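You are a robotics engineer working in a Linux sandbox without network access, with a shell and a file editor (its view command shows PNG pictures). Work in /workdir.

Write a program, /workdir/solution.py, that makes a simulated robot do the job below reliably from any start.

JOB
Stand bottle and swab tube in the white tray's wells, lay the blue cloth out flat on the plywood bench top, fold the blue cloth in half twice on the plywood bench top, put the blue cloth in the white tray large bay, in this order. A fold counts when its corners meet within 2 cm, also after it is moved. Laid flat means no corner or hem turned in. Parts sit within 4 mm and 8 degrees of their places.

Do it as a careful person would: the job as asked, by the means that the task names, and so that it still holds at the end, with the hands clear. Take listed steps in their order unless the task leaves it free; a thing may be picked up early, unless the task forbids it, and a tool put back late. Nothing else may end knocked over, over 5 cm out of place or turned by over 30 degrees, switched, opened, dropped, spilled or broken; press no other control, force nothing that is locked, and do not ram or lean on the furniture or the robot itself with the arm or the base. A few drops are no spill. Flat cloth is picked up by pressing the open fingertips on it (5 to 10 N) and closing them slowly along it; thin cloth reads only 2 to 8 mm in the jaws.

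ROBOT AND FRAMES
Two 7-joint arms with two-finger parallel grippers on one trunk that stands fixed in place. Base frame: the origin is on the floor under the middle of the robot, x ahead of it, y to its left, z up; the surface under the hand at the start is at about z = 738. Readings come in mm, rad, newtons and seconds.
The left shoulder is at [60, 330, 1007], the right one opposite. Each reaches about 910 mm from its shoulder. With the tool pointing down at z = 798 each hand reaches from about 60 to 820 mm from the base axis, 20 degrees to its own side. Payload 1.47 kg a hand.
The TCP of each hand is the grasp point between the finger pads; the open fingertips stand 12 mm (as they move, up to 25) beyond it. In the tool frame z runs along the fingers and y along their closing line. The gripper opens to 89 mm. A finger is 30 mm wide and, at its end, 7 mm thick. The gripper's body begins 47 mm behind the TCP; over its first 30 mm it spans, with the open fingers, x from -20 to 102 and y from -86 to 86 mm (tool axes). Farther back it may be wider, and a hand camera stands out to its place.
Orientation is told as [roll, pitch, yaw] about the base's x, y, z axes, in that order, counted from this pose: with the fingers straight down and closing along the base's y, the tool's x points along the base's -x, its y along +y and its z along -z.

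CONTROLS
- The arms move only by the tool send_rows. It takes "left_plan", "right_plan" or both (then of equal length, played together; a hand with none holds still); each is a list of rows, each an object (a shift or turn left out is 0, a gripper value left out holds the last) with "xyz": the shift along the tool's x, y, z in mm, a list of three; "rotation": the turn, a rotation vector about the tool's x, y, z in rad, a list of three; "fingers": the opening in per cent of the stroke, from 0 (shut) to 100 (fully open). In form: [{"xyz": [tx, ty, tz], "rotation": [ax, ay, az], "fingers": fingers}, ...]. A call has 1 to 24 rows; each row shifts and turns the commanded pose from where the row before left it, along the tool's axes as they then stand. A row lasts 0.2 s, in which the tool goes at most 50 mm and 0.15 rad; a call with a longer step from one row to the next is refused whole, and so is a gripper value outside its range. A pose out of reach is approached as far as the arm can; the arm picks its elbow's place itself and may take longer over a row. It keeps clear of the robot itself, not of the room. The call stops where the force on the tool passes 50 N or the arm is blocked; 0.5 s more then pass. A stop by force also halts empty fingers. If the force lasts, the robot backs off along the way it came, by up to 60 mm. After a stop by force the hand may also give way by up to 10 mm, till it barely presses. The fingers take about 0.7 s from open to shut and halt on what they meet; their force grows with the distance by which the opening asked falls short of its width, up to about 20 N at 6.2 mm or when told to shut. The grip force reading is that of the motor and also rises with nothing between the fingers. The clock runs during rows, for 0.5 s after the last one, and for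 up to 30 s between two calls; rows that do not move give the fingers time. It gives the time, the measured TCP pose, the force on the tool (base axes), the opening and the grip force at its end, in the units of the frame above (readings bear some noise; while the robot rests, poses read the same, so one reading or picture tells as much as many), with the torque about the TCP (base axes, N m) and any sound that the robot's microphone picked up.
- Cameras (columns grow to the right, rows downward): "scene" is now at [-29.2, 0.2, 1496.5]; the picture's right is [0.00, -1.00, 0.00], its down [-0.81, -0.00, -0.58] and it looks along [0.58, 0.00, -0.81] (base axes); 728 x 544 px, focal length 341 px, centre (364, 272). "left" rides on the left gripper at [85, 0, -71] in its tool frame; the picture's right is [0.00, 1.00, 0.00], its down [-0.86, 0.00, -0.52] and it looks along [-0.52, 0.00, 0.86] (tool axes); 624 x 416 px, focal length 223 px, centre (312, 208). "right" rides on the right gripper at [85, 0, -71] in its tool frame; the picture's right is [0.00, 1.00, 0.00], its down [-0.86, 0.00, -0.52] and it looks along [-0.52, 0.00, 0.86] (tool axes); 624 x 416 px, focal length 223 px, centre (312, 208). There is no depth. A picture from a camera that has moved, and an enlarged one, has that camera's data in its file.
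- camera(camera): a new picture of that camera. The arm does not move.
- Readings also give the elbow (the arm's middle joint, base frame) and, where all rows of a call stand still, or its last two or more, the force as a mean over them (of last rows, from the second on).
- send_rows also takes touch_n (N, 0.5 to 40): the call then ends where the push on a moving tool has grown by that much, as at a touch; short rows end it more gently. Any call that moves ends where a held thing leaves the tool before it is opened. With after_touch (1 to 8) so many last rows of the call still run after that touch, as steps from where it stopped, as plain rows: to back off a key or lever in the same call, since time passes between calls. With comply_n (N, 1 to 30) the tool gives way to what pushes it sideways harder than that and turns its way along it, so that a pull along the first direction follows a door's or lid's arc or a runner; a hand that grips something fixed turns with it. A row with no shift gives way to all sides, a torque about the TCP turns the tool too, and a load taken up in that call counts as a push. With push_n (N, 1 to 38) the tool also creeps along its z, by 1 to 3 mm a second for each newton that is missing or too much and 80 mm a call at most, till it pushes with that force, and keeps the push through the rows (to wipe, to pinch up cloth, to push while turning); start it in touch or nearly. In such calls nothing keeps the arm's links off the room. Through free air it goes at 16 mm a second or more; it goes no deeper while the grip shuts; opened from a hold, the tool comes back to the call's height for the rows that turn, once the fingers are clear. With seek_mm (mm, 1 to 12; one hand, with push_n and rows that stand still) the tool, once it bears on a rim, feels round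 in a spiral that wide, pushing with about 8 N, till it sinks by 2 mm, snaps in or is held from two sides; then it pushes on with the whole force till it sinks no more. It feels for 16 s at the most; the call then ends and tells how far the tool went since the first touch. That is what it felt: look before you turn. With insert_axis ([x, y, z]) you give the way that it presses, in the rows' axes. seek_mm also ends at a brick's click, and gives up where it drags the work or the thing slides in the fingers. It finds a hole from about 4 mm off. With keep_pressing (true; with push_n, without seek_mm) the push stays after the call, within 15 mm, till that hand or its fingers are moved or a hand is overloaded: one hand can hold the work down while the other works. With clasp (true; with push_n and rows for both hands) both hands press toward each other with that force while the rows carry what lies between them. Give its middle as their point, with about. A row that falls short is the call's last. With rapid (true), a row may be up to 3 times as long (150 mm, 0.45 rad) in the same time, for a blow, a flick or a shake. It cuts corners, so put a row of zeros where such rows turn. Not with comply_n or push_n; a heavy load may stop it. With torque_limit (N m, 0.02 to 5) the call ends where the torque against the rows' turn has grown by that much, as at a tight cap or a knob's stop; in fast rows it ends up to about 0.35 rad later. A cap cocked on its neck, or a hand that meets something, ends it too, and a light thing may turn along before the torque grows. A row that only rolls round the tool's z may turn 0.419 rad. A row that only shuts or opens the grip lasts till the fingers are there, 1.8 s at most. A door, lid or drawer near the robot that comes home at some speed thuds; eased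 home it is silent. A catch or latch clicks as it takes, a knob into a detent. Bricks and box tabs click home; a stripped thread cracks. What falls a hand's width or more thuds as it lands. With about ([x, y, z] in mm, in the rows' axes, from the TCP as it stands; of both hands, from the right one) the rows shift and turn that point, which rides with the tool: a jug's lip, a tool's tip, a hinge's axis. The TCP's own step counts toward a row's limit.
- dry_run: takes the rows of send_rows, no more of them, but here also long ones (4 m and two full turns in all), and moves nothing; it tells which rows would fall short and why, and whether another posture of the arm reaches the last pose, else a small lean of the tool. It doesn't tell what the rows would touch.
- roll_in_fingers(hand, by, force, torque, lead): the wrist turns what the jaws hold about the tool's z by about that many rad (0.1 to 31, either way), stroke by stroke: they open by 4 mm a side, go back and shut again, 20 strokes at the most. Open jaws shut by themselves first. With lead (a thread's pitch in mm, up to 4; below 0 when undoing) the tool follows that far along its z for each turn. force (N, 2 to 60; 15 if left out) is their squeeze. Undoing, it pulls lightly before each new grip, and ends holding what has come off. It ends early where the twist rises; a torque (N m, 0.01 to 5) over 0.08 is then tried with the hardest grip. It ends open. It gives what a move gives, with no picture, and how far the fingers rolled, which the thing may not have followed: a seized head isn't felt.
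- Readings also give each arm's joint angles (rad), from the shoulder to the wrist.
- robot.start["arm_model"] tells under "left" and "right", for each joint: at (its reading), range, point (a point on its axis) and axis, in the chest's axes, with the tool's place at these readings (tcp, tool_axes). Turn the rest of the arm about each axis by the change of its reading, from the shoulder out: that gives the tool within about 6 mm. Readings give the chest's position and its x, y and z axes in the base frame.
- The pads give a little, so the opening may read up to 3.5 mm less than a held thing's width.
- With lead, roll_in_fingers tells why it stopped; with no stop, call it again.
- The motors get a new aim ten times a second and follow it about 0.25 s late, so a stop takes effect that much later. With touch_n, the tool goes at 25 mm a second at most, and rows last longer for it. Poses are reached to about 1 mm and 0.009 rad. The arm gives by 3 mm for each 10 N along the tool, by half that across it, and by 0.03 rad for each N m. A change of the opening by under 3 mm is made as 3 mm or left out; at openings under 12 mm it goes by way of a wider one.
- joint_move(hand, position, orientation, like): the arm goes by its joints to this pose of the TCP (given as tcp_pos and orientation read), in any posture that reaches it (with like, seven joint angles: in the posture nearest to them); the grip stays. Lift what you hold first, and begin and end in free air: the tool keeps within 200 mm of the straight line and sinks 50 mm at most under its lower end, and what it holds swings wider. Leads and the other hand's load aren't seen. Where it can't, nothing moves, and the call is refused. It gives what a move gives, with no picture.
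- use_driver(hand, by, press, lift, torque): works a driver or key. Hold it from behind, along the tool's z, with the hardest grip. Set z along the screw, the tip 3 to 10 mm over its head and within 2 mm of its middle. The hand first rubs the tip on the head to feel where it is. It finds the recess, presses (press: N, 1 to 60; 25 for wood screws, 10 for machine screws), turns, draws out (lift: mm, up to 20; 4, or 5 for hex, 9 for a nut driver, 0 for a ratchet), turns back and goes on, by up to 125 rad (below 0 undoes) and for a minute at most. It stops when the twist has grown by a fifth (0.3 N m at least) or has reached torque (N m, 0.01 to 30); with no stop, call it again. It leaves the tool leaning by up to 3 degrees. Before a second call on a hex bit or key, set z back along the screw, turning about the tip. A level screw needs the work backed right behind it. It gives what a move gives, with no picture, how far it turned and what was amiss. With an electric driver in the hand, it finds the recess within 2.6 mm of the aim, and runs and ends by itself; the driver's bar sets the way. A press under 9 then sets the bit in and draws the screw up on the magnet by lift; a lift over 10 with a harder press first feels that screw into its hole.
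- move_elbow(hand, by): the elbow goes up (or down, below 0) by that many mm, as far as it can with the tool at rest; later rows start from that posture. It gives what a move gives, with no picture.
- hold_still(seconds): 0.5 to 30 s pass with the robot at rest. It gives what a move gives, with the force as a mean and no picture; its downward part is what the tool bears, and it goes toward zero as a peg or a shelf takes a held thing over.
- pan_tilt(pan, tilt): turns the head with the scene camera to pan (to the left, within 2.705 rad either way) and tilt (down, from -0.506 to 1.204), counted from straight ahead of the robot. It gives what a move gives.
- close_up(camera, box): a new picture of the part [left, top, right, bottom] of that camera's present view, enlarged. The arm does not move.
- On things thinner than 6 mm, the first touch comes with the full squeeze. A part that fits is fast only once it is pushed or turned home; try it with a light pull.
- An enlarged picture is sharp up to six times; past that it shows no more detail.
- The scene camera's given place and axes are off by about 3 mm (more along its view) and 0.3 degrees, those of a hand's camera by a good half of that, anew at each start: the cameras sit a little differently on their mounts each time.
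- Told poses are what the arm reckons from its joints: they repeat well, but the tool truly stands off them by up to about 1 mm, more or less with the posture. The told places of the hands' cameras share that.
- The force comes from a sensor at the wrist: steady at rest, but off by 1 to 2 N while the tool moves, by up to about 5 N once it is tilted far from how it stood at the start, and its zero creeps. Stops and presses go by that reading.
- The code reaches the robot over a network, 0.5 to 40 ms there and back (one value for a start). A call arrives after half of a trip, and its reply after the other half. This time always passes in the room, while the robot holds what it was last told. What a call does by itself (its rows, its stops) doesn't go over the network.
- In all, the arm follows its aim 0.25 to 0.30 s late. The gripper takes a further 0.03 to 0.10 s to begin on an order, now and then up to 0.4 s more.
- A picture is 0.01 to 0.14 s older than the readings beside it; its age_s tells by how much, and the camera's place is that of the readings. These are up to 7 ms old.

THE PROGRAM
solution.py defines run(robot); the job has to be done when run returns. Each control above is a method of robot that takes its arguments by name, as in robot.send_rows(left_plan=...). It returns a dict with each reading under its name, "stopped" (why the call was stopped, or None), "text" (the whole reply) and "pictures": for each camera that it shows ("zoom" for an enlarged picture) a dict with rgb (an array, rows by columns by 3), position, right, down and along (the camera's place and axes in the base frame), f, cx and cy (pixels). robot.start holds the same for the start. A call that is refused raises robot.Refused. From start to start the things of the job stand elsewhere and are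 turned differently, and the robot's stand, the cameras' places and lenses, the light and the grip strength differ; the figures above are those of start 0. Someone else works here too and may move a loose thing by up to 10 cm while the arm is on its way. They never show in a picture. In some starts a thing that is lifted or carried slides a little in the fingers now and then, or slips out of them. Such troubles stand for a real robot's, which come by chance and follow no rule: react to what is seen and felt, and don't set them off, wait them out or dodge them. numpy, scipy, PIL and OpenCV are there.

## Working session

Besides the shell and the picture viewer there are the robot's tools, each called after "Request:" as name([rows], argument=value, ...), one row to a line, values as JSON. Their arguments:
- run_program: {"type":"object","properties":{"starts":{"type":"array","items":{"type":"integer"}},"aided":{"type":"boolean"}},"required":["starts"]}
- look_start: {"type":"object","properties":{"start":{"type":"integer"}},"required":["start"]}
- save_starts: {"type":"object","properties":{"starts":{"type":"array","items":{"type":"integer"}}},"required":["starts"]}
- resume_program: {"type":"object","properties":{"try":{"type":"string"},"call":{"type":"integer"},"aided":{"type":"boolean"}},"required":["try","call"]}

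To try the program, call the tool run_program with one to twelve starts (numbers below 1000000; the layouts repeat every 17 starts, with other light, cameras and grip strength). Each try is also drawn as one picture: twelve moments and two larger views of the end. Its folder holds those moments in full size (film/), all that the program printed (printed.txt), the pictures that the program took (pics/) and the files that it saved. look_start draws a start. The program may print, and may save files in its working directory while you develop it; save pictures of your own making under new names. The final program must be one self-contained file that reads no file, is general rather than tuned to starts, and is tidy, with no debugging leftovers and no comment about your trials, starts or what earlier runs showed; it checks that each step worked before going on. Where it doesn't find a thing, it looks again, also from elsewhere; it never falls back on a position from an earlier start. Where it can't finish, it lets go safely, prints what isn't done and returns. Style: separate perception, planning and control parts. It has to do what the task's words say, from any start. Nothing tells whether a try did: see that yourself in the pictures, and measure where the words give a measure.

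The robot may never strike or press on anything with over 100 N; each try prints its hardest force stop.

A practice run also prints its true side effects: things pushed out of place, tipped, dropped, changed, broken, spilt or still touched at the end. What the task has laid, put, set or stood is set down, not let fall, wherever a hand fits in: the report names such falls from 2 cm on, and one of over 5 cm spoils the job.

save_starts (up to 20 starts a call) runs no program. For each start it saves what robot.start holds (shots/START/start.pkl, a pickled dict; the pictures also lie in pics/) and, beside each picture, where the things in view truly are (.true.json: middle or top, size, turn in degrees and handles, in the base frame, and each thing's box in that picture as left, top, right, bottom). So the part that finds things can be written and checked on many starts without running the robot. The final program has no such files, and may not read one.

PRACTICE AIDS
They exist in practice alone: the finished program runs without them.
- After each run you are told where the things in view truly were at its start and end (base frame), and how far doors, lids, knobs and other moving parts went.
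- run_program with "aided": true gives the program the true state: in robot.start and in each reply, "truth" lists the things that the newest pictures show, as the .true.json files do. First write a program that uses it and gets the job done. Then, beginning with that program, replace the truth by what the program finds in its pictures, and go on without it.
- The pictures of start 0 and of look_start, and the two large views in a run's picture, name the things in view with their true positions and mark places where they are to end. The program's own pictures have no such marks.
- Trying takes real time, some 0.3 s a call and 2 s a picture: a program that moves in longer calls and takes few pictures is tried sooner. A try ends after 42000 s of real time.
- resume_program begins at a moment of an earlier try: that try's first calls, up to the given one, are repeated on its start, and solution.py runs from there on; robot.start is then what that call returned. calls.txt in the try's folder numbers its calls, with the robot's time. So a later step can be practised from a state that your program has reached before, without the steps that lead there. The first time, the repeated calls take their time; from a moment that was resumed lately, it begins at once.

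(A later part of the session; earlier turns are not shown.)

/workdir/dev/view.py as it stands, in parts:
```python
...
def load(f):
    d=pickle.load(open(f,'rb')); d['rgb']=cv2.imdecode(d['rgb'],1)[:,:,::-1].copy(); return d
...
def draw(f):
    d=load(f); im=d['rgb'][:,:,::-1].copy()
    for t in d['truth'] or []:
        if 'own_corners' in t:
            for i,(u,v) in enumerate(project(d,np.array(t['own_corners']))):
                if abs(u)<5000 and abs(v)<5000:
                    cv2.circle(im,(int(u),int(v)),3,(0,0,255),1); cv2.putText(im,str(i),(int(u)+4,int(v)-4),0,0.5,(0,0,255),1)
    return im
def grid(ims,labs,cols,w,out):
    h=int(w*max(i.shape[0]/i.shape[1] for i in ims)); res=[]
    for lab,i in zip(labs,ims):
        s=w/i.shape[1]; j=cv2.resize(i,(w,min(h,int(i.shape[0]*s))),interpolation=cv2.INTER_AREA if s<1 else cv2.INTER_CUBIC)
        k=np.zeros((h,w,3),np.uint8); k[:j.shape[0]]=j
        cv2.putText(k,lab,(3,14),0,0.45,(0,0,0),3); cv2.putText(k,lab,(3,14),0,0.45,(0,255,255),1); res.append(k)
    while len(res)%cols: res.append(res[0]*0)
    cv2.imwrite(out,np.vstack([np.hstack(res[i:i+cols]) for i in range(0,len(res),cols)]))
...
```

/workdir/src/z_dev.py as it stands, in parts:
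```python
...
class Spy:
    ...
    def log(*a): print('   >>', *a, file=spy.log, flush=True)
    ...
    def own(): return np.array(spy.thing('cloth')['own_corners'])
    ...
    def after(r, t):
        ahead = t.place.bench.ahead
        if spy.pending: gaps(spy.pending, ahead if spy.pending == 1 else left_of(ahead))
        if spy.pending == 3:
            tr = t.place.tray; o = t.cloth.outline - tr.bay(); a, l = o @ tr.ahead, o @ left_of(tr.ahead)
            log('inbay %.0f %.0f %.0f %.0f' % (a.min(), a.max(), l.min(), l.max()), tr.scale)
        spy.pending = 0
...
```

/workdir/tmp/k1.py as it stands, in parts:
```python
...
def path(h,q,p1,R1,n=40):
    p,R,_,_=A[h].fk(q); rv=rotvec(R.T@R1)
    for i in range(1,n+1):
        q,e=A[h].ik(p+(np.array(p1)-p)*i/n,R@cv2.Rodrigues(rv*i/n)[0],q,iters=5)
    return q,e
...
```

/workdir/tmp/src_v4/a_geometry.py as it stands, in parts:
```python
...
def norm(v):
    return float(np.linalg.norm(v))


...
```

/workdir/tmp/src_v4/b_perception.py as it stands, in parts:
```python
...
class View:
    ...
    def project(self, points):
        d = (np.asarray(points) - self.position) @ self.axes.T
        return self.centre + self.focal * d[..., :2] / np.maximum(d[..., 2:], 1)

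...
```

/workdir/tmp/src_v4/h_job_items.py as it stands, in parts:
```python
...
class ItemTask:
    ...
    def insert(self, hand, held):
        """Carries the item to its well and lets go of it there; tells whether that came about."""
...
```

Request:
run_program(starts=[34,35,36,37,38,39,40,41,42,43,44,45], aided=true)

```text
start 34: the program ran to its end; ended at 543 s after 297 calls; force stops 0; side effects: none; picture: runs/056_start34/film.png
truly, at the start (base frame, mm): orange cleaner bottle middle [381.0, -198.0, 757.0], turned -98.0 degrees; green swab tube middle [392.0, -288.0, 751.0], turned -100.0 degrees; blue cloth middle [565.0, -233.0, 760.0], its own corners [[686.0, -295.0, 739.0], [641.0, -213.0, 739.0], [492.0, -171.0, 742.0], [517.0, -290.0, 759.0]], 27% lying open; plywood bench top top [669.0, 214.0, 738.0], turned -89.0 degrees; white tray large bay top [434.0, 308.0, 742.0], turned -89.0 degrees; white cleaning tray middle [471.0, 309.0, 753.0], turned -89.0 degrees
truly, at the end (base frame, mm): orange cleaner bottle middle [584.0, 365.0, 803.0], turned -75.0 degrees; green swab tube middle [586.0, 259.0, 783.0], turned -19.0 degrees; blue cloth middle [428.0, 296.0, 745.0], its own corners [[348.0, 217.0, 746.0], [356.0, 217.0, 745.0], [352.0, 219.0, 743.0], [348.0, 219.0, 747.0]], 26% lying open; plywood bench top top [669.0, 214.0, 738.0], turned -89.0 degrees; white tray large bay top [434.0, 308.0, 742.0], turned -89.0 degrees; white cleaning tray middle [472.0, 309.0, 753.0], turned -89.0 degrees
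27 s 34 p 53 p 81 D 93 p 96 D 96 b8 b5 97 b2 b6 98 z11 diag 470 453 fold1 o 2.3 2.0 e-4 e-4 53 G1 (2 3) (2 8) fold2 o 3.5 2.9 27 G2=14 stow o 3.2 26 G3=8 [542] Done.

start 35: the program ran to its end; ended at 1502 s after 837 calls; force stops 0; side effects: none; picture: runs/056_start35/film.png
truly, at the start (base frame, mm): orange cleaner bottle middle [436.0, -287.0, 761.0], turned -100.0 degrees; green swab tube middle [441.0, -367.0, 756.0], turned -106.0 degrees; blue cloth middle [597.0, -334.0, 764.0], its own corners [[709.0, -410.0, 744.0], [674.0, -322.0, 744.0], [532.0, -265.0, 745.0], [542.0, -390.0, 755.0]], 26% lying open; plywood bench top top [752.0, 98.0, 743.0], turned -96.0 degrees; white tray large bay top [532.0, 220.0, 747.0], turned -96.0 degrees; white cleaning tray middle [568.0, 216.0, 757.0], turned -96.0 degrees
truly, at the end (base frame, mm): orange cleaner bottle middle [680.0, 255.0, 805.0], turned -57.0 degrees; green swab tube middle [670.0, 151.0, 786.0], turned -86.0 degrees; blue cloth middle [582.0, -148.0, 745.0], its own corners [[736.0, -318.0, 748.0], [754.0, -2.0, 744.0], [426.0, 20.0, 744.0], [414.0, -286.0, 744.0]], 92% lying open; plywood bench top top [752.0, 98.0, 743.0], turned -96.0 degrees; white tray large bay top [532.0, 219.0, 747.0], turned -96.0 degrees; white cleaning tray middle [567.0, 215.0, 757.0], turned -96.0 degrees
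26 s 32 s 31 p 56 p 89 D 96 p 93 D 96 b7 b3 96 b7 b15 97 b8 b16 98 b0 b0 98 p 96 96 p 95 D 96 p 95 D 98 b1 b4 98 b8 b11 99 b1 b4 99 b9 b13 99 p 97 97 b3 b1 97 b3 b12 100 b6 b13 99 b1 b2 99 p 95 D 96 b2 b14 98 b0 b2 98 b1 b2 98 b1 b12 98 p 96 96 b1 b2 96 b0 b6 94 b0 b8 92 p 92 [1502] Stopped: the cloth could not be laid flat. [1502] Not done: lay the cloth out flat, fold it twice and put it in the large bay.

start 36: the program ran to its end; ended at 1099 s after 531 calls; force stops 0; side effects: none; picture: runs/056_start36/film.png
truly, at the start (base frame, mm): orange cleaner bottle middle [427.0, -161.0, 760.0], turned -85.0 degrees; green swab tube middle [424.0, -218.0, 754.0], turned -91.0 degrees; blue cloth middle [579.0, -156.0, 762.0], its own corners [[704.0, -212.0, 742.0], [654.0, -131.0, 742.0], [504.0, -99.0, 742.0], [529.0, -219.0, 753.0]], 28% lying open; plywood bench top top [659.0, 296.0, 742.0], turned -86.0 degrees; white tray large bay top [421.0, 378.0, 745.0], turned -86.0 degrees; white cleaning tray middle [457.0, 381.0, 756.0], turned -86.0 degrees
truly, at the end (base frame, mm): orange cleaner bottle middle [562.0, 439.0, 804.0], turned -58.0 degrees; green swab tube middle [564.0, 336.0, 785.0], turned -70.0 degrees; blue cloth middle [551.0, -3.0, 745.0], its own corners [[687.0, 180.0, 742.0], [688.0, -146.0, 742.0], [412.0, -183.0, 742.0], [369.0, 138.0, 742.0]], 91% lying open; plywood bench top top [659.0, 296.0, 742.0], turned -86.0 degrees; white tray large bay top [419.0, 383.0, 745.0], turned -88.0 degrees; white cleaning tray middle [455.0, 384.0, 756.0], turned -88.0 degrees
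unc 26 s 44 p 75 p 96 D 99 b3 b3 99 b1 b5 100 z9 diag 472 467 fold1 o 2.0 2.0 e0 e-6 50 G1 (2 -3) (-3 5) fold2 o 2.0 3.2 31 G2=127 [492] AGAIN p 27 s 26 s 20 s 29 s 29 s 29 s 34 s 38 p 57 p 67 p 93 D 97 b0 b10 97 b? b? 89 p 91 [1098] Stopped: the cloth could not be laid flat. [1098] Not done: lay the cloth out flat, fold it twice and put it in the large bay.

start 37: the program ran to its end; ended at 566 s after 302 calls; force stops 0; side effects: none; picture: runs/056_start37/film.png
truly, at the start (base frame, mm): orange cleaner bottle middle [358.0, -181.0, 756.0], turned -83.0 degrees; green swab tube middle [299.0, -245.0, 751.0], turned -83.0 degrees; blue cloth middle [484.0, -222.0, 760.0], its own corners [[600.0, -291.0, 738.0], [561.0, -205.0, 738.0], [417.0, -152.0, 738.0], [430.0, -278.0, 743.0]], 26% lying open; plywood bench top top [625.0, 218.0, 738.0], turned -93.0 degrees; white tray large bay top [399.0, 332.0, 742.0], turned -93.0 degrees; white cleaning tray middle [436.0, 329.0, 752.0], turned -93.0 degrees
truly, at the end (base frame, mm): orange cleaner bottle middle [552.0, 375.0, 802.0], turned -24.0 degrees; green swab tube middle [544.0, 268.0, 782.0], turned -71.0 degrees; blue cloth middle [403.0, 323.0, 744.0], its own corners [[324.0, 248.0, 743.0], [325.0, 251.0, 742.0], [320.0, 246.0, 745.0], [321.0, 246.0, 744.0]], 27% lying open; plywood bench top top [625.0, 218.0, 738.0], turned -93.0 degrees; white tray large bay top [399.0, 331.0, 742.0], turned -94.0 degrees; white cleaning tray middle [436.0, 329.0, 752.0], turned -94.0 degrees; test monitor middle [596.0, -682.0, 834.0], turned -93.0 degrees
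unc 29 s 45 p 76 p 91 D 91 p 98 D 98 b2 b4 98 b1 b3 98 z1 diag 469 470 fold1 o 2.4 2.1 e-2 e1 52 G1 (-1 -1) (-0 -2) fold2 o 3.6 2.7 26 G2=14 stow o 4.5 27 G3=8 [565] Done.

start 38: the program ran to its end; ended at 589 s after 319 calls; force stops 0; side effects: none; picture: runs/056_start38/film.png
truly, at the start (base frame, mm): orange cleaner bottle middle [358.0, -93.0, 751.0], turned -111.0 degrees; green swab tube middle [397.0, -184.0, 745.0], turned -67.0 degrees; blue cloth middle [552.0, -158.0, 754.0], its own corners [[660.0, -241.0, 733.0], [630.0, -152.0, 733.0], [492.0, -84.0, 736.0], [496.0, -205.0, 754.0]], 27% lying open; plywood bench top top [735.0, 262.0, 733.0], turned -99.0 degrees; white tray large bay top [522.0, 398.0, 736.0], turned -99.0 degrees; white cleaning tray middle [558.0, 392.0, 747.0], turned -99.0 degrees
truly, at the end (base frame, mm): orange cleaner bottle middle [676.0, 426.0, 796.0], turned -73.0 degrees; green swab tube middle [659.0, 321.0, 777.0], turned -84.0 degrees; blue cloth middle [597.0, -21.0, 735.0], its own corners [[428.0, -167.0, 733.0], [475.0, 159.0, 733.0], [758.0, 126.0, 733.0], [724.0, -198.0, 733.0]], 87% lying open; plywood bench top top [735.0, 262.0, 733.0], turned -99.0 degrees; white tray large bay top [522.0, 398.0, 736.0], turned -99.0 degrees; white cleaning tray middle [558.0, 392.0, 747.0], turned -99.0 degrees; test monitor middle [617.0, -630.0, 829.0], turned -99.0 degrees
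27 s 40 p 67 p 98 D 100 b6 b4 100 b1 b0 100 z1 diag 471 466 fold1 o 2.0 2.0 e-6 e-12 un(l2.0 r2.0) 85 [412] AGAIN p 97 D 100 b1 b2 100 b6 b4 100 z3 diag 474 466 fold1 o 2.5 2.0 e0 e-32 un(l2.5 r2.0) 87 [589] AGAIN [589] Not done: lay the cloth out flat, fold it twice and put it in the large bay.

start 39: the program ran to its end; ended at 768 s after 416 calls; force stops 0; side effects: none; picture: runs/056_start39/film.png
truly, at the start (base frame, mm): orange cleaner bottle middle [419.0, -183.0, 762.0], turned -96.0 degrees; green swab tube middle [418.0, -252.0, 756.0], turned -100.0 degrees; blue cloth middle [567.0, -228.0, 765.0], its own corners [[683.0, -296.0, 745.0], [643.0, -211.0, 745.0], [497.0, -161.0, 748.0], [517.0, -281.0, 765.0]], 26% lying open; plywood bench top top [694.0, 213.0, 744.0], turned -92.0 degrees; white tray large bay top [467.0, 321.0, 748.0], turned -92.0 degrees; white cleaning tray middle [503.0, 319.0, 758.0], turned -92.0 degrees
truly, at the end (base frame, mm): orange cleaner bottle middle [615.0, 371.0, 806.0], turned -76.0 degrees; green swab tube middle [610.0, 270.0, 787.0], turned -64.0 degrees; blue cloth middle [609.0, -11.0, 747.0], its own corners [[748.0, -183.0, 745.0], [757.0, 143.0, 753.0], [475.0, 166.0, 745.0], [454.0, -168.0, 745.0]], 86% lying open; plywood bench top top [694.0, 213.0, 744.0], turned -92.0 degrees; white tray large bay top [469.0, 326.0, 748.0], turned -92.0 degrees; white cleaning tray middle [505.0, 324.0, 758.0], turned -92.0 degrees
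27 s 44 p 57 p 95 D 96 b1 b17 92 b1 b0 94 b0 b21 91 p 92 D 97 b0 b0 91 b0 b0 97 z7 diag 463 472 fold1 o 1.9 2.3 e30 un(l1.9 r2.3) 84 [590] AGAIN p 94 D 99 b0 b7 99 b1 b0 99 z11 diag 473 470 fold1 o 2.3 2.3 e12 un(l2.3 r2.3) 86 [768] AGAIN [768] Not done: lay the cloth out flat, fold it twice and put it in the large bay.

start 40: the program ran to its end; ended at 601 s after 325 calls; force stops 0; side effects: none; picture: runs/056_start40/film.png
truly, at the start (base frame, mm): orange cleaner bottle middle [508.0, -157.0, 752.0], turned -86.0 degrees; green swab tube middle [486.0, -221.0, 746.0], turned -71.0 degrees; blue cloth middle [656.0, -151.0, 754.0], its own corners [[784.0, -202.0, 734.0], [731.0, -123.0, 734.0], [580.0, -96.0, 734.0], [609.0, -219.0, 737.0]], 28% lying open; plywood bench top top [723.0, 304.0, 734.0], turned -84.0 degrees; white tray large bay top [482.0, 379.0, 737.0], turned -84.0 degrees; white cleaning tray middle [519.0, 383.0, 748.0], turned -84.0 degrees
truly, at the end (base frame, mm): orange cleaner bottle middle [624.0, 447.0, 798.0], turned -53.0 degrees; green swab tube middle [636.0, 340.0, 778.0], turned -86.0 degrees; blue cloth middle [574.0, -2.0, 738.0], its own corners [[675.0, 189.0, 734.0], [409.0, 127.0, 740.0], [464.0, -193.0, 734.0], [743.0, -127.0, 736.0]], 83% lying open; plywood bench top top [723.0, 304.0, 734.0], turned -84.0 degrees; white tray large bay top [482.0, 379.0, 737.0], turned -84.0 degrees; white cleaning tray middle [519.0, 382.0, 748.0], turned -84.0 degrees
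unc 28 s 34 s 43 p 96 D 98 b4 b0 98 b5 b8 99 z8 diag 471 462 fold1 o 1.9 1.9 e-2 e25 un(l1.9 r1.9) 83 [421] AGAIN p 98 D 99 b3 b2 99 b5 b6 100 z8 diag 475 466 fold1 o 2.5 2.5 e-4 e13 un(l2.5 r2.5) 83 [601] AGAIN [601] Not done: lay the cloth out flat, fold it twice and put it in the large bay.

start 41: the program ran to its end; ended at 919 s after 490 calls; force stops 0; side effects: none; picture: runs/056_start41/film.png
truly, at the start (base frame, mm): orange cleaner bottle middle [446.0, -131.0, 765.0], turned -78.0 degrees; green swab tube middle [468.0, -234.0, 759.0], turned -100.0 degrees; blue cloth middle [622.0, -160.0, 768.0], its own corners [[745.0, -219.0, 747.0], [698.0, -137.0, 747.0], [548.0, -99.0, 749.0], [576.0, -217.0, 767.0]], 27% lying open; plywood bench top top [716.0, 290.0, 746.0], turned -87.0 degrees; white tray large bay top [479.0, 379.0, 750.0], turned -87.0 degrees; white cleaning tray middle [517.0, 381.0, 761.0], turned -87.0 degrees
truly, at the end (base frame, mm): orange cleaner bottle middle [625.0, 444.0, 812.0], turned -76.0 degrees; green swab tube middle [628.0, 335.0, 792.0], turned -76.0 degrees; blue cloth middle [467.0, 375.0, 753.0], its own corners [[400.0, 286.0, 755.0], [396.0, 287.0, 755.0], [391.0, 286.0, 751.0], [396.0, 301.0, 757.0]], 26% lying open; plywood bench top top [716.0, 290.0, 746.0], turned -87.0 degrees; white tray large bay top [474.0, 384.0, 750.0], turned -88.0 degrees; white cleaning tray middle [512.0, 386.0, 761.0], turned -88.0 degrees
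27 s 44 p 71 p 93 D 98 b2 b2 98 b0 b0 99 z2 diag 473 474 fold1 o 2.3 2.3 e-2 e2 53 G1 (1 0) (2 1) fold2 o 2.3 3.2 29 G2=114 [453] AGAIN s 35 p 85 D 93 p 93 D 99 b0 b3 99 b1 b5 98 b2 b7 98 b0 b2 98 z12 diag 474 467 fold1 o 2.3 2.3 e1 e2 53 G1 (4 0) (1 5) fold2 un(r6.8) o 4.0 3.2 27 G2=14 stow o 2.9 26 G3=17 [918] Done.

start 42: the program ran to its end; ended at 1030 s after 523 calls; force stops 0; side effects: none; picture: runs/056_start42/film.png
truly, at the start (base frame, mm): orange cleaner bottle middle [425.0, -215.0, 756.0], turned -84.0 degrees; green swab tube middle [396.0, -309.0, 751.0], turned -80.0 degrees; blue cloth middle [583.0, -224.0, 759.0], its own corners [[711.0, -269.0, 738.0], [655.0, -192.0, 738.0], [505.0, -176.0, 738.0], [541.0, -291.0, 747.0]], 27% lying open; plywood bench top top [624.0, 234.0, 738.0], turned -81.0 degrees; white tray large bay top [379.0, 295.0, 742.0], turned -81.0 degrees; white cleaning tray middle [415.0, 301.0, 752.0], turned -81.0 degrees
truly, at the end (base frame, mm): orange cleaner bottle middle [519.0, 372.0, 802.0], turned -28.0 degrees; green swab tube middle [536.0, 265.0, 783.0], turned -24.0 degrees; blue cloth middle [417.0, 7.0, 742.0], its own corners [[336.0, -76.0, 738.0], [359.0, -87.0, 739.0], [362.0, -85.0, 738.0], [357.0, -78.0, 739.0]], 26% lying open; plywood bench top top [624.0, 234.0, 738.0], turned -81.0 degrees; white tray large bay top [379.0, 295.0, 742.0], turned -81.0 degrees; white cleaning tray middle [415.0, 301.0, 752.0], turned -81.0 degrees
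[43] Bslip [144] Tslip 27 s 32 p 33 s 26 s 35 p 69 p 92 D 97 b4 b1 97 b0 b1 100 z8 diag 477 467 fold1 o 2.4 2.4 e-3 e9 53 G1 (-1 -4) (1 -6) fold2 o 2.7 2.0 25 G2=15 stow un(l2.0) 25 stow un(l2.0) 26 [660] AGAIN s 33 p 31 s 38 p 89 D 97 b4 b4 97 b2 b2 97 z7 diag 466 465 fold1 o 2.4 2.4 e2 e11 53 G1 (-1 -4) (4 -3) fold2 o 3.1 2.0 26 G2=28 [1029] AGAIN [1029] Not done: lay the cloth out flat, fold it twice and put it in the large bay.

start 43: the program ran to its end; ended at 792 s after 415 calls; force stops 0; side effects: none; picture: runs/056_start43/film.png
truly, at the start (base frame, mm): orange cleaner bottle middle [377.0, -159.0, 764.0], turned -95.0 degrees; green swab tube middle [368.0, -230.0, 758.0], turned -112.0 degrees; blue cloth middle [539.0, -197.0, 766.0], its own corners [[655.0, -269.0, 746.0], [617.0, -182.0, 746.0], [471.0, -121.0, 750.0], [481.0, -253.0, 752.0]], 28% lying open; plywood bench top top [683.0, 240.0, 745.0], turned -94.0 degrees; white tray large bay top [458.0, 355.0, 749.0], turned -94.0 degrees; white cleaning tray middle [495.0, 353.0, 760.0], turned -94.0 degrees
truly, at the end (base frame, mm): orange cleaner bottle middle [609.0, 398.0, 809.0], turned -77.0 degrees; green swab tube middle [603.0, 292.0, 790.0], turned -73.0 degrees; blue cloth middle [456.0, 49.0, 750.0], its own corners [[357.0, -8.0, 746.0], [456.0, -76.0, 746.0], [455.0, -74.0, 750.0], [357.0, -11.0, 747.0]], 32% lying open; plywood bench top top [683.0, 240.0, 745.0], turned -94.0 degrees; white tray large bay top [458.0, 355.0, 749.0], turned -94.0 degrees; white cleaning tray middle [495.0, 353.0, 760.0], turned -94.0 degrees; test monitor middle [649.0, -659.0, 842.0], turned -94.0 degrees
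28 s 34 s 47 p 61 p 95 D 98 b1 b5 98 b5 b0 98 z10 diag 466 468 fold1 o 2.5 2.5 e-4 e10 49 G1 (0 -12) (-18 -6) fold2 o 2.0 2.5 30 G2=96 [495] AGAIN s 50 p 97 D 99 b5 b2 99 b4 b1 99 z4 diag 465 471 fold1 o 2.5 2.5 e-4 e-5 50 G1 (1 -1) (-1 -2) fold2 un(r6.5) o 2.5 2.8 32 G2=120 [792] AGAIN [792] Not done: lay the cloth out flat, fold it twice and put it in the large bay.

start 44: the program ran to its end; ended at 2067 s after 1127 calls; force stops 0; side effects: none; picture: runs/056_start44/film.png
truly, at the start (base frame, mm): orange cleaner bottle middle [450.0, -218.0, 759.0], turned -93.0 degrees; green swab tube middle [457.0, -297.0, 753.0], turned -68.0 degrees; blue cloth middle [591.0, -226.0, 763.0], its own corners [[718.0, -275.0, 742.0], [664.0, -198.0, 742.0], [514.0, -174.0, 742.0], [547.0, -292.0, 750.0]], 27% lying open; plywood bench top top [648.0, 229.0, 741.0], turned -83.0 degrees; white tray large bay top [406.0, 299.0, 745.0], turned -83.0 degrees; white cleaning tray middle [442.0, 304.0, 755.0], turned -83.0 degrees
truly, at the end (base frame, mm): orange cleaner bottle middle [545.0, 368.0, 804.0], turned -47.0 degrees; green swab tube middle [558.0, 265.0, 785.0], turned -87.0 degrees; blue cloth middle [538.0, -16.0, 742.0], its own corners [[679.0, 167.0, 746.0], [352.0, 119.0, 752.0], [410.0, -203.0, 742.0], [718.0, -155.0, 749.0]], 97% lying open; plywood bench top top [648.0, 229.0, 741.0], turned -83.0 degrees; white tray large bay top [406.0, 299.0, 745.0], turned -83.0 degrees; white cleaning tray middle [442.0, 304.0, 755.0], turned -83.0 degrees
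unc [85] Bslip 27 s 38 s 33 s 37 p 62 p 86 D 86 p 89 D 90 p 92 D 98 b7 b3 99 b0 b0 100 z8 diag 468 475 fold1 o 2.0 2.4 e2 e0 53 G1 (-1 -2) (3 -2) fold2 o 2.4 2.9 31 G2=103 [687] AGAIN p 26 s 42 p 78 p 78 p 80 p 75 p 90 D 97 b4 b3 98 b4 b17 98 b3 b2 98 b3 b17 98 p 98 D 99 b5 b4 99 b15 b2 99 b5 b4 99 b15 b1 99 p 98 D 99 b6 b4 99 b6 b16 99 b6 b3 99 b5 b16 99 p 98 D 98 b8 b4 98 b14 b0 98 b7 b3 98 b14 b2 98 p 98 D 98 b8 b5 98 b13 b15 98 b16 b16 98 b6 b5 98 p 97 [2067] Stopped: the cloth could not be laid flat. [2067] Not done: lay the cloth out flat, fold it twice and put it in the large bay.

start 45: the program ran to its end; ended at 782 s after 428 calls; force stops 0; side effects: none; picture: runs/056_start45/film.png
truly, at the start (base frame, mm): orange cleaner bottle middle [392.0, -150.0, 760.0], turned -71.0 degrees; green swab tube middle [392.0, -240.0, 755.0], turned -106.0 degrees; blue cloth middle [588.0, -188.0, 763.0], its own corners [[706.0, -255.0, 743.0], [664.0, -170.0, 743.0], [518.0, -122.0, 745.0], [538.0, -242.0, 763.0]], 27% lying open; plywood bench top top [711.0, 254.0, 742.0], turned -91.0 degrees; white tray large bay top [482.0, 359.0, 746.0], turned -91.0 degrees
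truly, at the end (base frame, mm): orange cleaner bottle middle [629.0, 407.0, 805.0], turned -77.0 degrees; green swab tube middle [620.0, 303.0, 786.0], turned -75.0 degrees; blue cloth middle [480.0, 355.0, 749.0], its own corners [[400.0, 285.0, 752.0], [396.0, 281.0, 749.0], [398.0, 285.0, 746.0], [403.0, 284.0, 763.0]], 25% lying open; plywood bench top top [711.0, 254.0, 742.0], turned -91.0 degrees; white tray large bay top [479.0, 365.0, 746.0], turned -94.0 degrees; white cleaning tray middle [515.0, 362.0, 756.0], turned -94.0 degrees
27 s 46 s 53 p 59 p 89 D 95 b17 b9 95 b0 b2 99 b4 b8 98 b7 b5 99 p 94 D 100 b7 b6 100 b9 b0 100 z14 diag 462 468 fold1 un(r1.2) o 2.4 2.4 e-3 e4 51 G1 (-0 -3) (-23 -0) fold2 un(r6.8) o 4.0 3.2 26 G2=16 stow o 3.6 25 G3=18 [781] Done.
```

```bash
cd /workdir; cat > dev/gath.py <<'E'
import sys,glob,re,numpy as np
for D in sorted(glob.glob('runs/%s_start*'%sys.argv[1])):
    out=[]; last=None
    for l in open(D+'/log.txt'):
        m=re.search(r'>> reach (\w+) top \[(.*?)\] bottom \[(.*?)\] \[(.*)\]',l)
        if m:
            v=np.array((m[2]+' '+m[3]).split(),float)
            if m[1]=='before': last=v
            if m[1]=='pinch': d=(v-last)*[1,-1,1,-1]; out.append('t%d+%d b%d+%d [%s]'%(*d,m[4]))
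        m=re.search(r'say (G2=\d+)',l)
        if m: out.append(m[1]+' |')
    if out: print(D[14:],*out)
E
python dev/gath.py 056; python dev/gath.py 050 | cut -c1-110
```

```text
34 t28+25 b16+23 [3.5, 3.2] G2=14 |
36 t12+27 b5+26 [2.0, 3.6] G2=127 |
37 t15+23 b13+22 [3.6, 3.9] G2=14 |
41 t17+31 b17+29 [3.6, 3.2] G2=114 | t18+27 b16+26 [4.4, 6.8] t18+26 b17+27 [4.4, 3.2] G2=14 |
42 t25+35 b18+38 [3.1, 2.0] G2=15 | t34+55 b12+61 [3.1, 2.0] G2=28 |
43 t13+24 b7+17 [2.0, 2.5] G2=96 | t14+26 b14+19 [2.5, 6.5] t14+25 b14+18 [2.5, 2.8] G2=120 |
44 t17+27 b3+20 [3.5, 2.9] G2=103 |
45 t14+26 b12+26 [4.4, 6.8] t15+26 b12+25 [4.4, 3.2] G2=16 |
0 t16+29 b8+10 [2.6, 3.8] t16+39 b13+19 [6.1, 3.8] G2=20 |
16 t17+23 b7+12 [2.0, 3.6] t26+47 b3+45 [3.2, 3.6] G2=59 |
18 t20+20 b11+12 [2.0, 2.9] t40+21 b4+8 [3.5, 2.9] t46+24 b14+21 [9.6, 2.9] t44+35 b16+27 [3.2, 2.9] G2=28 |
19 t24+34 b21+19 [3.5, 3.5]
22 t18+34 b17+24 [2.7, 3.0] G2=24 |
27 t18+22 b17+22 [3.6, 4.0] G2=11 |
28 t15+21 b14+21 [3.8, 4.5] G2=11 |
29 t14+19 b2+16 [2.0, 3.5] t26+44 b16+23 [2.3, 3.5] t39+42 b14+24 [4.1, 3.5] G2=24 |
3 t19+20 b9+9 [2.0, 2.0] t18+23 b14+9 [2.0, 3.1] t20+35 b17+17 [3.1, 3.1] G2=23 |
7 t24+22 b18+22 [6.8, 3.6] t48+27 b13+27 [3.6, 3.6] G2=27 |
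8 t24+29 b19+18 [3.1, 3.6] G2=15 |
9 t19+41 b19+21 [2.3, 3.9] t18+38 b17+19 [2.9, 3.9] t34+42 b32+20 [3.9, 3.9] G2=50 | t19+23 b15+22 [3.1, 0.0] 
```

```bash
cd /workdir; cat > dev/f1.py <<'E'
import sys,glob,re,numpy as np
rows=[]
for D in sorted(sum([glob.glob('runs/%s_start*'%r) for r in sys.argv[1:]],[])):
    L=open(D+'/log.txt').read().split('\n'); own=None
    for i,l in enumerate(L):
        m=re.search(r'>> state .*(\[\[.*\]\])',l)
        if m: own=np.array(eval(m[1]))
        m=re.search(r'>> #.* fold1 .*lead (\S+) dir (\S+)',l)
        if not m: continue
        pos={}; es=[]; un=0; after=None; jaw={}
        for j in range(i+1,len(L)):
            if 'push_n' in L[j] and not pos:
                for k in (1,2):
                    q=re.search(r'(left|right) (\[.*?\])',L[j+k]); pos[q[1]]=np.array(eval(q[2]))
            q=re.search(r'say e(\S+)',L[j]); 
            if q: es.append(float(q[1]))
            if 'say un(' in L[j] and not es: un=1
            q=re.search(r'>> state .*(\[\[.*\]\])',L[j])
            if q: after=np.array(eval(q[1])); break
        if not pos or after is None: continue
        lead=np.array([np.cos(np.radians(float(m[1]))),np.sin(np.radians(float(m[1]))),0]); ah=np.array([np.cos(np.radians(float(m[2]))),np.sin(np.radians(float(m[2]))),0])
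        for n,h in enumerate(('left','right')):
            a,b=sorted(np.argsort(np.linalg.norm(own-pos[h],axis=1))[:2],key=lambda k:own[k]@lead)
            u=own[b]-own[a]; ln=np.linalg.norm(u); u/=ln; u[2]=0
            g=(after[b]-after[a])@ah
            rows.append(((pos[h]-(own[a]+own[b])/2)@u,es[n] if n<len(es) else np.nan,g if g<60 else np.nan,un,D[5:8]+'_'+D[14:]+h[0],ln))
rows.sort()
print(' | '.join('%.1f e%.0f g%.0f%s'%(r[0],r[1],r[2],'*'*r[3]) +(' '+r[4] if abs(r[1])>9 or abs(r[2])>9 else '') for r in rows).replace('nan','-'))
E
python dev/f1.py 03? 04[0-3] 050 056
```

```text
-8.6 e2 g-2* | -8.1 e10 g-18 056_43r | -8.0 e30 g- 050_27r | -7.7 e25 g- 056_40r | -7.7 e-2 g-4 | -7.6 e-2 g-5* | -7.3 e-8 g-1 | -6.6 e4 g-23* 056_45r | -6.4 e-4 g-2 | -6.4 e-5 g-2 | -6.3 e-2 g- | -6.1 e1 g-1 | -6.1 e0 g-2 | -6.0 e-4 g0 | -6.0 e-6 g8 | -5.7 e-4 g-2 | -5.5 e-4 g- | -5.3 e-6 g- | -5.2 e26 g- 050_0l | -5.2 e0 g-2 | -5.2 e-4 g-1 | -5.1 e-4 g2* | -5.1 e13 g-16 050_19l | -4.9 e-3 g-1 | -4.8 e-2 g-1 | -4.6 e3 g-7 | -4.6 e-2 g1 | -4.6 e0 g- | -4.4 e2 g0 | -4.4 e-2 g2 | -4.4 e-1 g-1 | -4.4 e-3 g-0* | -4.2 e13 g- 056_40r | -4.1 e- g- | -4.1 e-12 g- 056_38r | -4.1 e0 g-0 | -4.0 e-6 g-3 | -3.9 e4 g0 | -3.9 e-2 g2 | -3.9 e0 g-0 | -3.8 e-5 g1 | -3.8 e3 g-0* | -3.8 e2 g-1 | -3.7 e4 g0 | -3.1 e-1 g-1 | -3.1 e21 g-16 050_8l | -3.1 e4 g- | -3.1 e-5 g-1 | -3.1 e1 g2 | -3.0 e0 g3 | -2.9 e0 g0 | -2.8 e2 g4 | -2.8 e2 g-1 | -2.7 e2 g4 | -2.5 e-2 g3 | -2.5 e2 g1 | -2.4 e0 g1 | -2.4 e6 g1 | -2.3 e- g- | -2.3 e0 g1 | -2.3 e1 g3 | -2.2 e-1 g-0 | -2.2 e4 g-5 | -2.1 e2 g-1 | -2.1 e1 g-0 | -2.0 e0 g3 | -1.9 e- g- | -1.8 e1 g2 | -1.8 e3 g2 | -1.6 e5 g1 | -1.6 e-2 g2 | -1.5 e-4 g4 | -1.5 e30 g- 056_39l | -1.4 e4 g-1 | -1.2 e0 g2 | -0.9 e-32 g- 056_38r | -0.4 e8 g7 | 0.1 e3 g3 | 0.1 e-4 g2 | 0.4 e1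 g1 | 0.5 e9 g1 | 0.6 e12 g- 056_39l | 0.7 e6 g-1 | 1.3 e11 g-1 056_42r | 1.4 e2 g4 | 1.8 e4 g3 | 2.4 e9 g1 | 3.3 e-4 g2
```

```bash
cd /workdir; python - <<'E'
import sys,re,glob; sys.path.insert(0,'dev')
from view import *
ims=[];labs=[]
for s in (38,39,40,42,43):
    D='runs/056_start%d'%s; L=open(D+'/log.txt').read().split('\n')
    for i,l in enumerate(L):
        m=re.search(r'say e(\S+)',l)
        if m and abs(float(m[1]))>=10:
            k=int(re.search(r'snap (\d+)',L[i-1])[1]); ims.append(np.clip(draw(glob.glob(D+'/snap%03d*'%k)[0])[20:300,40:590]*1.3,0,255).astype(np.uint8)); labs.append('%d e%s'%(s,m[1]))
for s,n in ((45,0),):
    D='runs/056_start%d'%s; k=[int(a[-7:-4]) for a in sorted(glob.glob(D+'/act*.pkl')) if pickle.load(open(a,'rb'))['name']=='fold2'][n]
    ims.append(draw(glob.glob(D+'/snap%03d*'%k)[0])[120:400,90:640]); labs.append('45 strip')
grid(ims,labs,3,500,'tmp/a.png')
E
```

```text
(no output)
```

View /workdir/tmp/a.png

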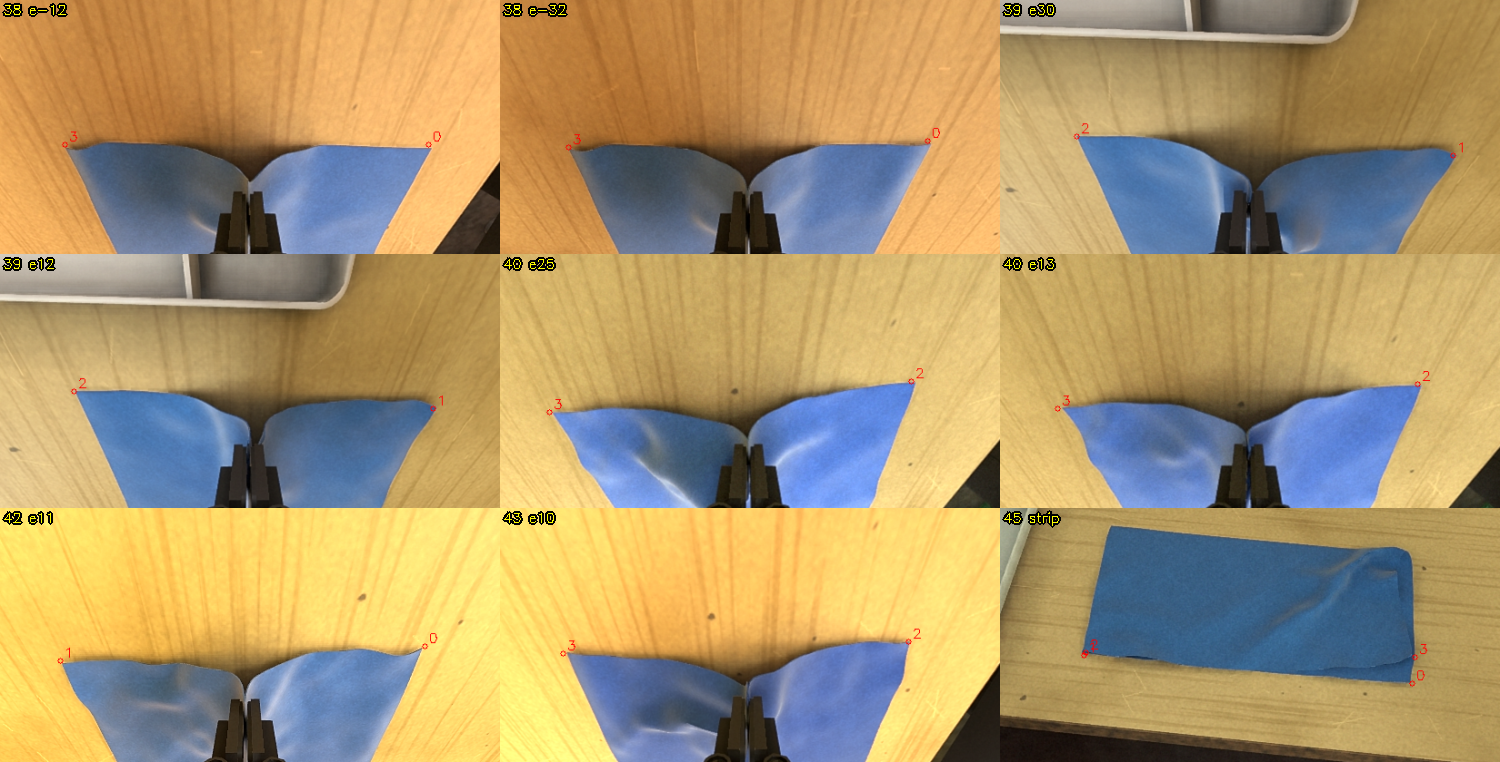

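```bash
cd /workdir; sed -n '/^def ramp/,/^def cube/p' src/b_perception.py; cat > dev/blunt.py <<'E'
import sys,re,glob; sys.path.insert(0,'dev')
from view import *
ims=[];labs=[]
for spec in sys.argv[2:]:
    s,_,pick=spec.partition(':'); D='runs/%s_start%s'%(sys.argv[1],s); L=open(D+'/log.txt').read().split('\n'); n=-1
    for i,l in enumerate(L):
        m=re.search(r'say b(\d+)',l)
        if m and float(m[1])>=10:
            n+=1
            if pick and str(n) not in pick.split(','): continue
            k=int(re.search(r'snap (\d+)',L[i-1])[1]); f=glob.glob(D+'/snap%03d*'%k)[0]; d=load(f); o=np.array([t for t in d['truth'] if 'cloth' in t['name']][0]['own_corners'])
            c=o[np.argmin(np.linalg.norm(o-d['position'],axis=1))]; u,v=project(d,c)[0].astype(int)
            ims.append(np.clip(draw(f)[max(v-45,0):v+45,u-45:u+45]*1.4,0,255).astype(np.uint8)); labs.append('%s #%d b%s z%.0f'%(s,k,m[1],c[2]-d['table']))
grid(ims,labs,6,250,'tmp/a.png')
E
python dev/blunt.py 056 35:0,2,4,6 44:0,2,4,8,9 39:0 45:0 36
```

```text
def ramp(value, width):
    return np.clip(value / width, -1, 1)


class View:
    """A picture with its camera, and how much each pixel speaks for (+1) or against (-1) a colour."""

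    def __init__(self, picture, correction=(0, 0, 0)):
        self.position = np.array(picture['position'], float) + correction
        self.axes = np.array([picture['right'], picture['down'], picture['along']], float)
        self.focal = float(picture['f'])
        self.centre = np.array([picture['cx'], picture['cy']]) - 0.5
        self.rgb = cv2.GaussianBlur(np.asarray(picture['rgb'], np.float32), (0, 0), 0.8)
        self.size = np.array(self.rgb.shape[1::-1])
        log = np.log(self.rgb + 8)
        self.red, self.blue = log[..., 0] - log[..., 1], log[..., 2] - log[..., 1]
        self.light = log.max(axis=2)
        self.hidden = np.zeros(self.light.shape, bool)
        self.sample_wood(np.s_[:, :])

    def hide_gripper(self, tool):
        """Leaves the hand's own black fingers and white body out of all evidence."""
        body, fingers = np.zeros((2,) + self.light.shape, np.uint8)
        def box(front, half, ends):
            return self.project(tool.p + np.array(list(itertools.product((-20, front), (-half, half), ends))) @ tool.R.T)
        paint(body, box(24, 90, (-90, -44)), 1)
        paint(fingers, box(19, 90, (-50, 30)), 1)
        black = (self.light < self.wood[2] - 0.55) & (np.abs(self.red - 0.1) < 0.27) & (self.blue < 0.12)
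        self.hidden = cv2.dilate(body | (fingers & black), disc(3)) > 0
        self.sample_wood(np.s_[:, :])

    def sample_wood(self, region):
        """Takes the plywood's colour in a region as the reference for all other colours."""
        red, blue, light = self.red[region], self.blue[region], self.light[region]
        warm = (red - blue > 0.25) & (red > -0.05) & (light > np.log(70)) & ~self.hidden[region]
        if warm.sum() > 0.05 * warm.size > 0:
            self.wood = [float(np.median(channel[warm])) for channel in (red, blue, light)]
        elif not hasattr(self, 'wood'):
            self.wood = [0.2, -0.4, 5.0]

    def evidence(self, colour, region=np.s_[:, :]):
        red, blue, light = self.red[region], self.blue[region], self.light[region]
        wood_red, wood_blue, wood_light = self.wood
        if colour == 'blue':
            value = np.minimum(ramp(blue - red - 0.2, 0.15), ramp(blue - 0.08, 0.08))
        elif colour == 'orange':
            value = ramp(red - wood_red + 0.35 * np.maximum(wood_blue - blue, 0) - 0.17, 0.08)
        elif colour == 'green':
            in_the_open = np.minimum(ramp(wood_red - red - 0.36, 0.12), ramp(-0.05 - blue, 0.08))
            lit_by_wood = np.minimum(ramp(wood_red - red - 0.2, 0.08), ramp(wood_blue + 0.08 - blue, 0.08))
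            value = np.maximum(in_the_open, lit_by_wood)
        elif colour == 'white':
            warmth = wood_red - wood_blue
            value = np.minimum.reduce([ramp(0.68 * warmth - (red - blue), 0.12 * warmth), ramp(red + 0.16, 0.06),
                                       ramp(0.16 - blue, 0.08), ramp(light - wood_light + 0.8, 0.2)])
        elif colour == 'dark':
            value = ramp(wood_light - light - 0.75, 0.25)
        else:
            value = np.minimum.reduce([ramp(0.2 - np.abs(red - wood_red), 0.05),
                                       ramp(0.35 - np.abs(blue - wood_blue), 0.1), ramp(light - wood_light + 0.6, 0.1)])
        return np.where(self.hidden[region], 0, value).astype(np.float32)

    def project(self, points):
        d = (np.asarray(points) - self.position) @ self.axes.T
        return self.centre + self.focal * d[..., :2] / np.maximum(d[..., 2:], 1)

    def ground(self, pixels, z):
        """Where the rays through these pixels meet the level z."""
        d = (np.asarray(pixels, float) - self.centre) / self.focal
        rays = d @ self.axes[:2] + self.axes[2]
        return self.position + rays * (z - self.position[2]) / np.minimum(rays[..., 2:], -1e-3)

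    def region(self, points):
        """The part of the picture that holds these points, as slices."""
        pixels = self.project(points)
        low = np.clip(np.floor(pixels.min(axis=0)), 0, self.size - 2).astype(int)
        high = np.clip(np.ceil(pixels.max(axis=0)), low + 2, self.size).astype(int)
        return np.s_[low[1]:high[1], low[0]:high[0]]

    def sample(self, image, points):
        """An image's values where a two-dimensional array of points is seen; zero out of view."""
        return cv2.remap(image, self.project(points).astype(np.float32), None, cv2.INTER_LINEAR)


def cube(centre, half):
```

View /workdir/tmp/a.png

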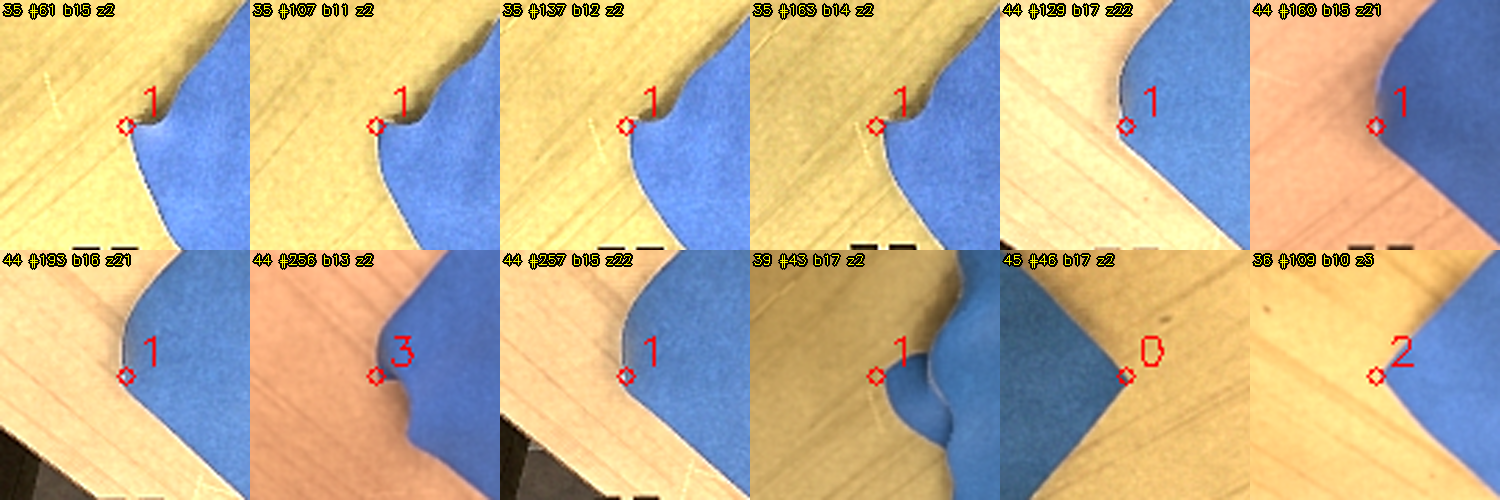

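```bash
cd /workdir; cat > dev/zs.py <<'E'
import sys,re,glob,numpy as np
for s in sys.argv[2:]:
    D='runs/%s_start%s'%(sys.argv[1],s); out=[]; S=[]
    for l in open(D+'/log.txt'):
        m=re.search(r'>> state .*(\[\[.*\]\])',l)
        if m: S.append(np.array(eval(m[1]))[:,2]); out.append(len(S)-1)
        m=re.search(r'>> #\d+ \S+ (\w+) \w+ (\d):\d+( \d)?',l)
        if m and m[1]!='draw': out.append({'stroke':'k'}.get(m[1],m[1][0])+m[2]+(m[3] or '').strip())
    z=np.min(S); print(s,' '.join(o if isinstance(o,str) else '['+','.join('%d'%v for v in S[o]-z)+']' for o in out))
E
python dev/zs.py 056 44 35 45 34 40
```

```text
44 [0,0,4,1] s3 [0,0,0,30] s3 [0,1,0,11] s1 [0,0,2,3] p30 [17,9,3,0] p12 [0,0,1,12] [0,0,1,12] p23 [0,3,11,4] [0,3,11,5] p01 [0,0,0,6] [5,22,0,6] k2 k0 [2,22,0,6] k1 k3 [2,5,0,6] f32 [3,7,5,0] f22 [0,6,4,0] p12 [0,0,6,0] s0 [0,0,5,0] p23 [5,0,4,0] p12 [5,0,7,0] p01 [3,1,0,14] p12 [5,0,0,2] p03 [0,17,7,0] [0,17,4,4] k2 k0 [0,17,3,4] k3 k1 [0,20,3,4] k2 k0 [0,20,2,4] k3 k1 [0,20,2,5] p23 [0,20,0,12] [0,20,0,15] k2 k0 [0,20,0,15] k1 k3 [0,19,0,12] k2 k0 [0,19,0,12] k1 k3 [0,19,0,10] p30 [5,20,0,13] [3,20,0,12] k2 k0 [2,20,0,12] k3 k1 [2,19,0,11] k2 k0 [2,19,0,11] k3 k1 [2,19,0,11] p23 [3,19,0,7] [3,20,0,5] k2 k0 [3,19,0,5] k1 k3 [4,19,0,6] k2 k0 [2,19,0,6] k1 k3 [3,19,0,6] p30 [1,20,0,0] [3,20,0,0] k2 k0 [3,20,0,0] k3 k1 [4,20,0,0] k3 k1 [4,19,0,0] k2 k0 [3,19,0,0] p21 [4,10,0,7]
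35 [1,1,2,11] s3 [1,1,1,28] s3 [21,1,1,5] p13 [8,1,1,27] p01 [7,1,1,21] [7,0,1,21] p30 [5,1,1,9] [7,1,1,9] k0 k2 [6,1,1,9] k3 k1 [7,1,1,10] k3 k1 [7,1,1,11] k0 k2 [5,1,1,11] p23 [6,1,1,8] [6,1,1,8] p30 [6,1,1,8] [5,1,1,7] p01 [10,1,1,11] [11,1,1,11] k0 k2 [7,1,1,11] k3 k1 [7,1,1,9] k0 k2 [6,1,1,9] k3 k1 [6,1,1,10] p23 [6,1,1,16] [6,1,1,16] k0 k2 [5,1,1,17] k3 k1 [5,1,1,14] k3 k1 [5,1,1,13] k0 k2 [5,1,1,13] p30 [6,1,1,3] [2,1,1,3] k3 k1 [8,1,1,5] k0 k2 [7,1,1,6] k0 k2 [7,1,1,6] k3 k1 [7,1,1,5] p23 [8,1,1,1] [8,1,1,1] k0 k2 [7,1,1,1] k3 k1 [8,1,1,1] k3 k1 [8,1,1,1] p30 [5,1,1,1]
45 [1,1,3,21] s0 [1,0,1,1] s2 [1,1,1,1] p20 [1,1,1,1] p12 [1,1,14,29] [1,8,15,29] k0 k2 [1,8,7,29] k1 k3 [1,7,6,17] k1 k3 [1,6,7,18] k0 k2 [1,6,6,19] p01 [1,1,6,13] [1,1,6,14] k0 k2 [1,1,6,13] k3 k1 [1,1,5,13] f23 [2,1,6,15] f33 [6,3,1,16] s2 [10,7,4,21]
34 [0,0,3,18] s0 [1,2,3,0] p02 [0,0,11,0] p23 [0,0,22,0] [0,0,0,0] p30 [0,12,0,0] [2,12,0,0] k0 k2 [0,12,0,0] k3 k1 [0,10,0,0] f23 [0,0,2,1] f33 [2,1,1,3] s2 [7,6,4,8]
40 [0,0,1,1] s3 [1,0,0,18] s1 [0,0,10,7] p30 [0,10,0,0] [0,10,0,0] k2 k0 [0,10,0,0] k3 k1 [0,6,0,2] f12 [0,6,0,1] p30 [0,7,0,0] [0,7,0,1] k2 k0 [0,7,0,1] k3 k1 [0,6,0,2] f02 [0,6,0,2]
```

```bash
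cd /workdir; python - <<'E'
import re,glob,pickle,numpy as np
ft=lambda o: np.interp(o,[0,20,40,62,89],[25.3,26,24.7,21.2,12.8])
for D in sorted(glob.glob('runs/056_*'))[:8]+['runs/049_start2','runs/052_start2','runs/053_start2','runs/054_start2']+sorted(glob.glob('runs/050_*'))[:4]:
    d=pickle.load(open(sorted(glob.glob(D+'/snap*'))[-1],'rb')); T=d['table']; L=open(D+'/log.txt').read().split('\n'); name=''; out=[]
    for i,l in enumerate(L):
        m=re.search(r'>> #\d+ \S+ (\w+)',l)
        if m: name=m[1]
        if "_plan': 2, 'push_n" in l and (name in('fold1','fold2','stow','run','')):
            for k in (1,2):
                q=re.search(r'^ +(left|right) (\[.*?\]) F (\[.*?\]) o (\S+)',L[i+k])
                if q and q[1]=='left': out.append('%s %.1f(%.0fN)'%(name[-1:],eval(q[2])[2]-T-ft(float(q[4])),eval(q[3])[2]))
    print(D[5:],*out[:9])
E
```

```text
056_start34 1 2.0(6N) 2 5.1(18N) w 2.1(5N)
056_start35
056_start36  40.8(6N) 1 2.2(11N) 2 5.0(17N)
056_start37 1 1.8(8N) 2 4.3(20N) w 1.7(6N)
056_start38 1 1.3(8N) 1 1.5(8N)
056_start39  39.6(6N) 1 1.7(8N) 1 1.5(8N)
056_start40 1 1.7(9N) 1 2.0(7N)
056_start41  57.8(6N) 1 1.7(8N) 2 4.1(13N) 1 1.8(7N) 2 4.7(17N) w 2.3(5N)
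049_start2 n 1.3(10N) n 1.1(8N) n 1.3(7N) n 3.6(9N) n 3.4(10N) n 3.4(6N) n 1.2(8N) n 0.8(9N) n 1.4(9N)
052_start2 n 3.7(8N) n 4.5(1N) n 3.4(16N) n 1.7(7N) n 0.8(10N) n 1.3(2N) n 1.0(8N) n 0.1(14N) n 1.1(7N)
053_start2  1.2(10N)  3.4(8N)  0.3(5N)
054_start2 n 3.5(17N) n 3.1(26N) n 4.9(11N)
050_start0 1 1.6(10N) 1 2.0(7N) 2 5.1(7N) 2 5.2(7N) w 2.4(6N)
050_start16  42.3(6N) 1 1.8(6N) 1 1.6(9N) 2 5.3(7N) 2 5.1(6N)
050_start18 1 1.7(8N) 2 4.9(8N) 2 5.4(6N) 2 4.9(5N) 2 4.9(7N) w 2.3(5N)
050_start19 1 1.6(9N) 2 5.4(7N)
```

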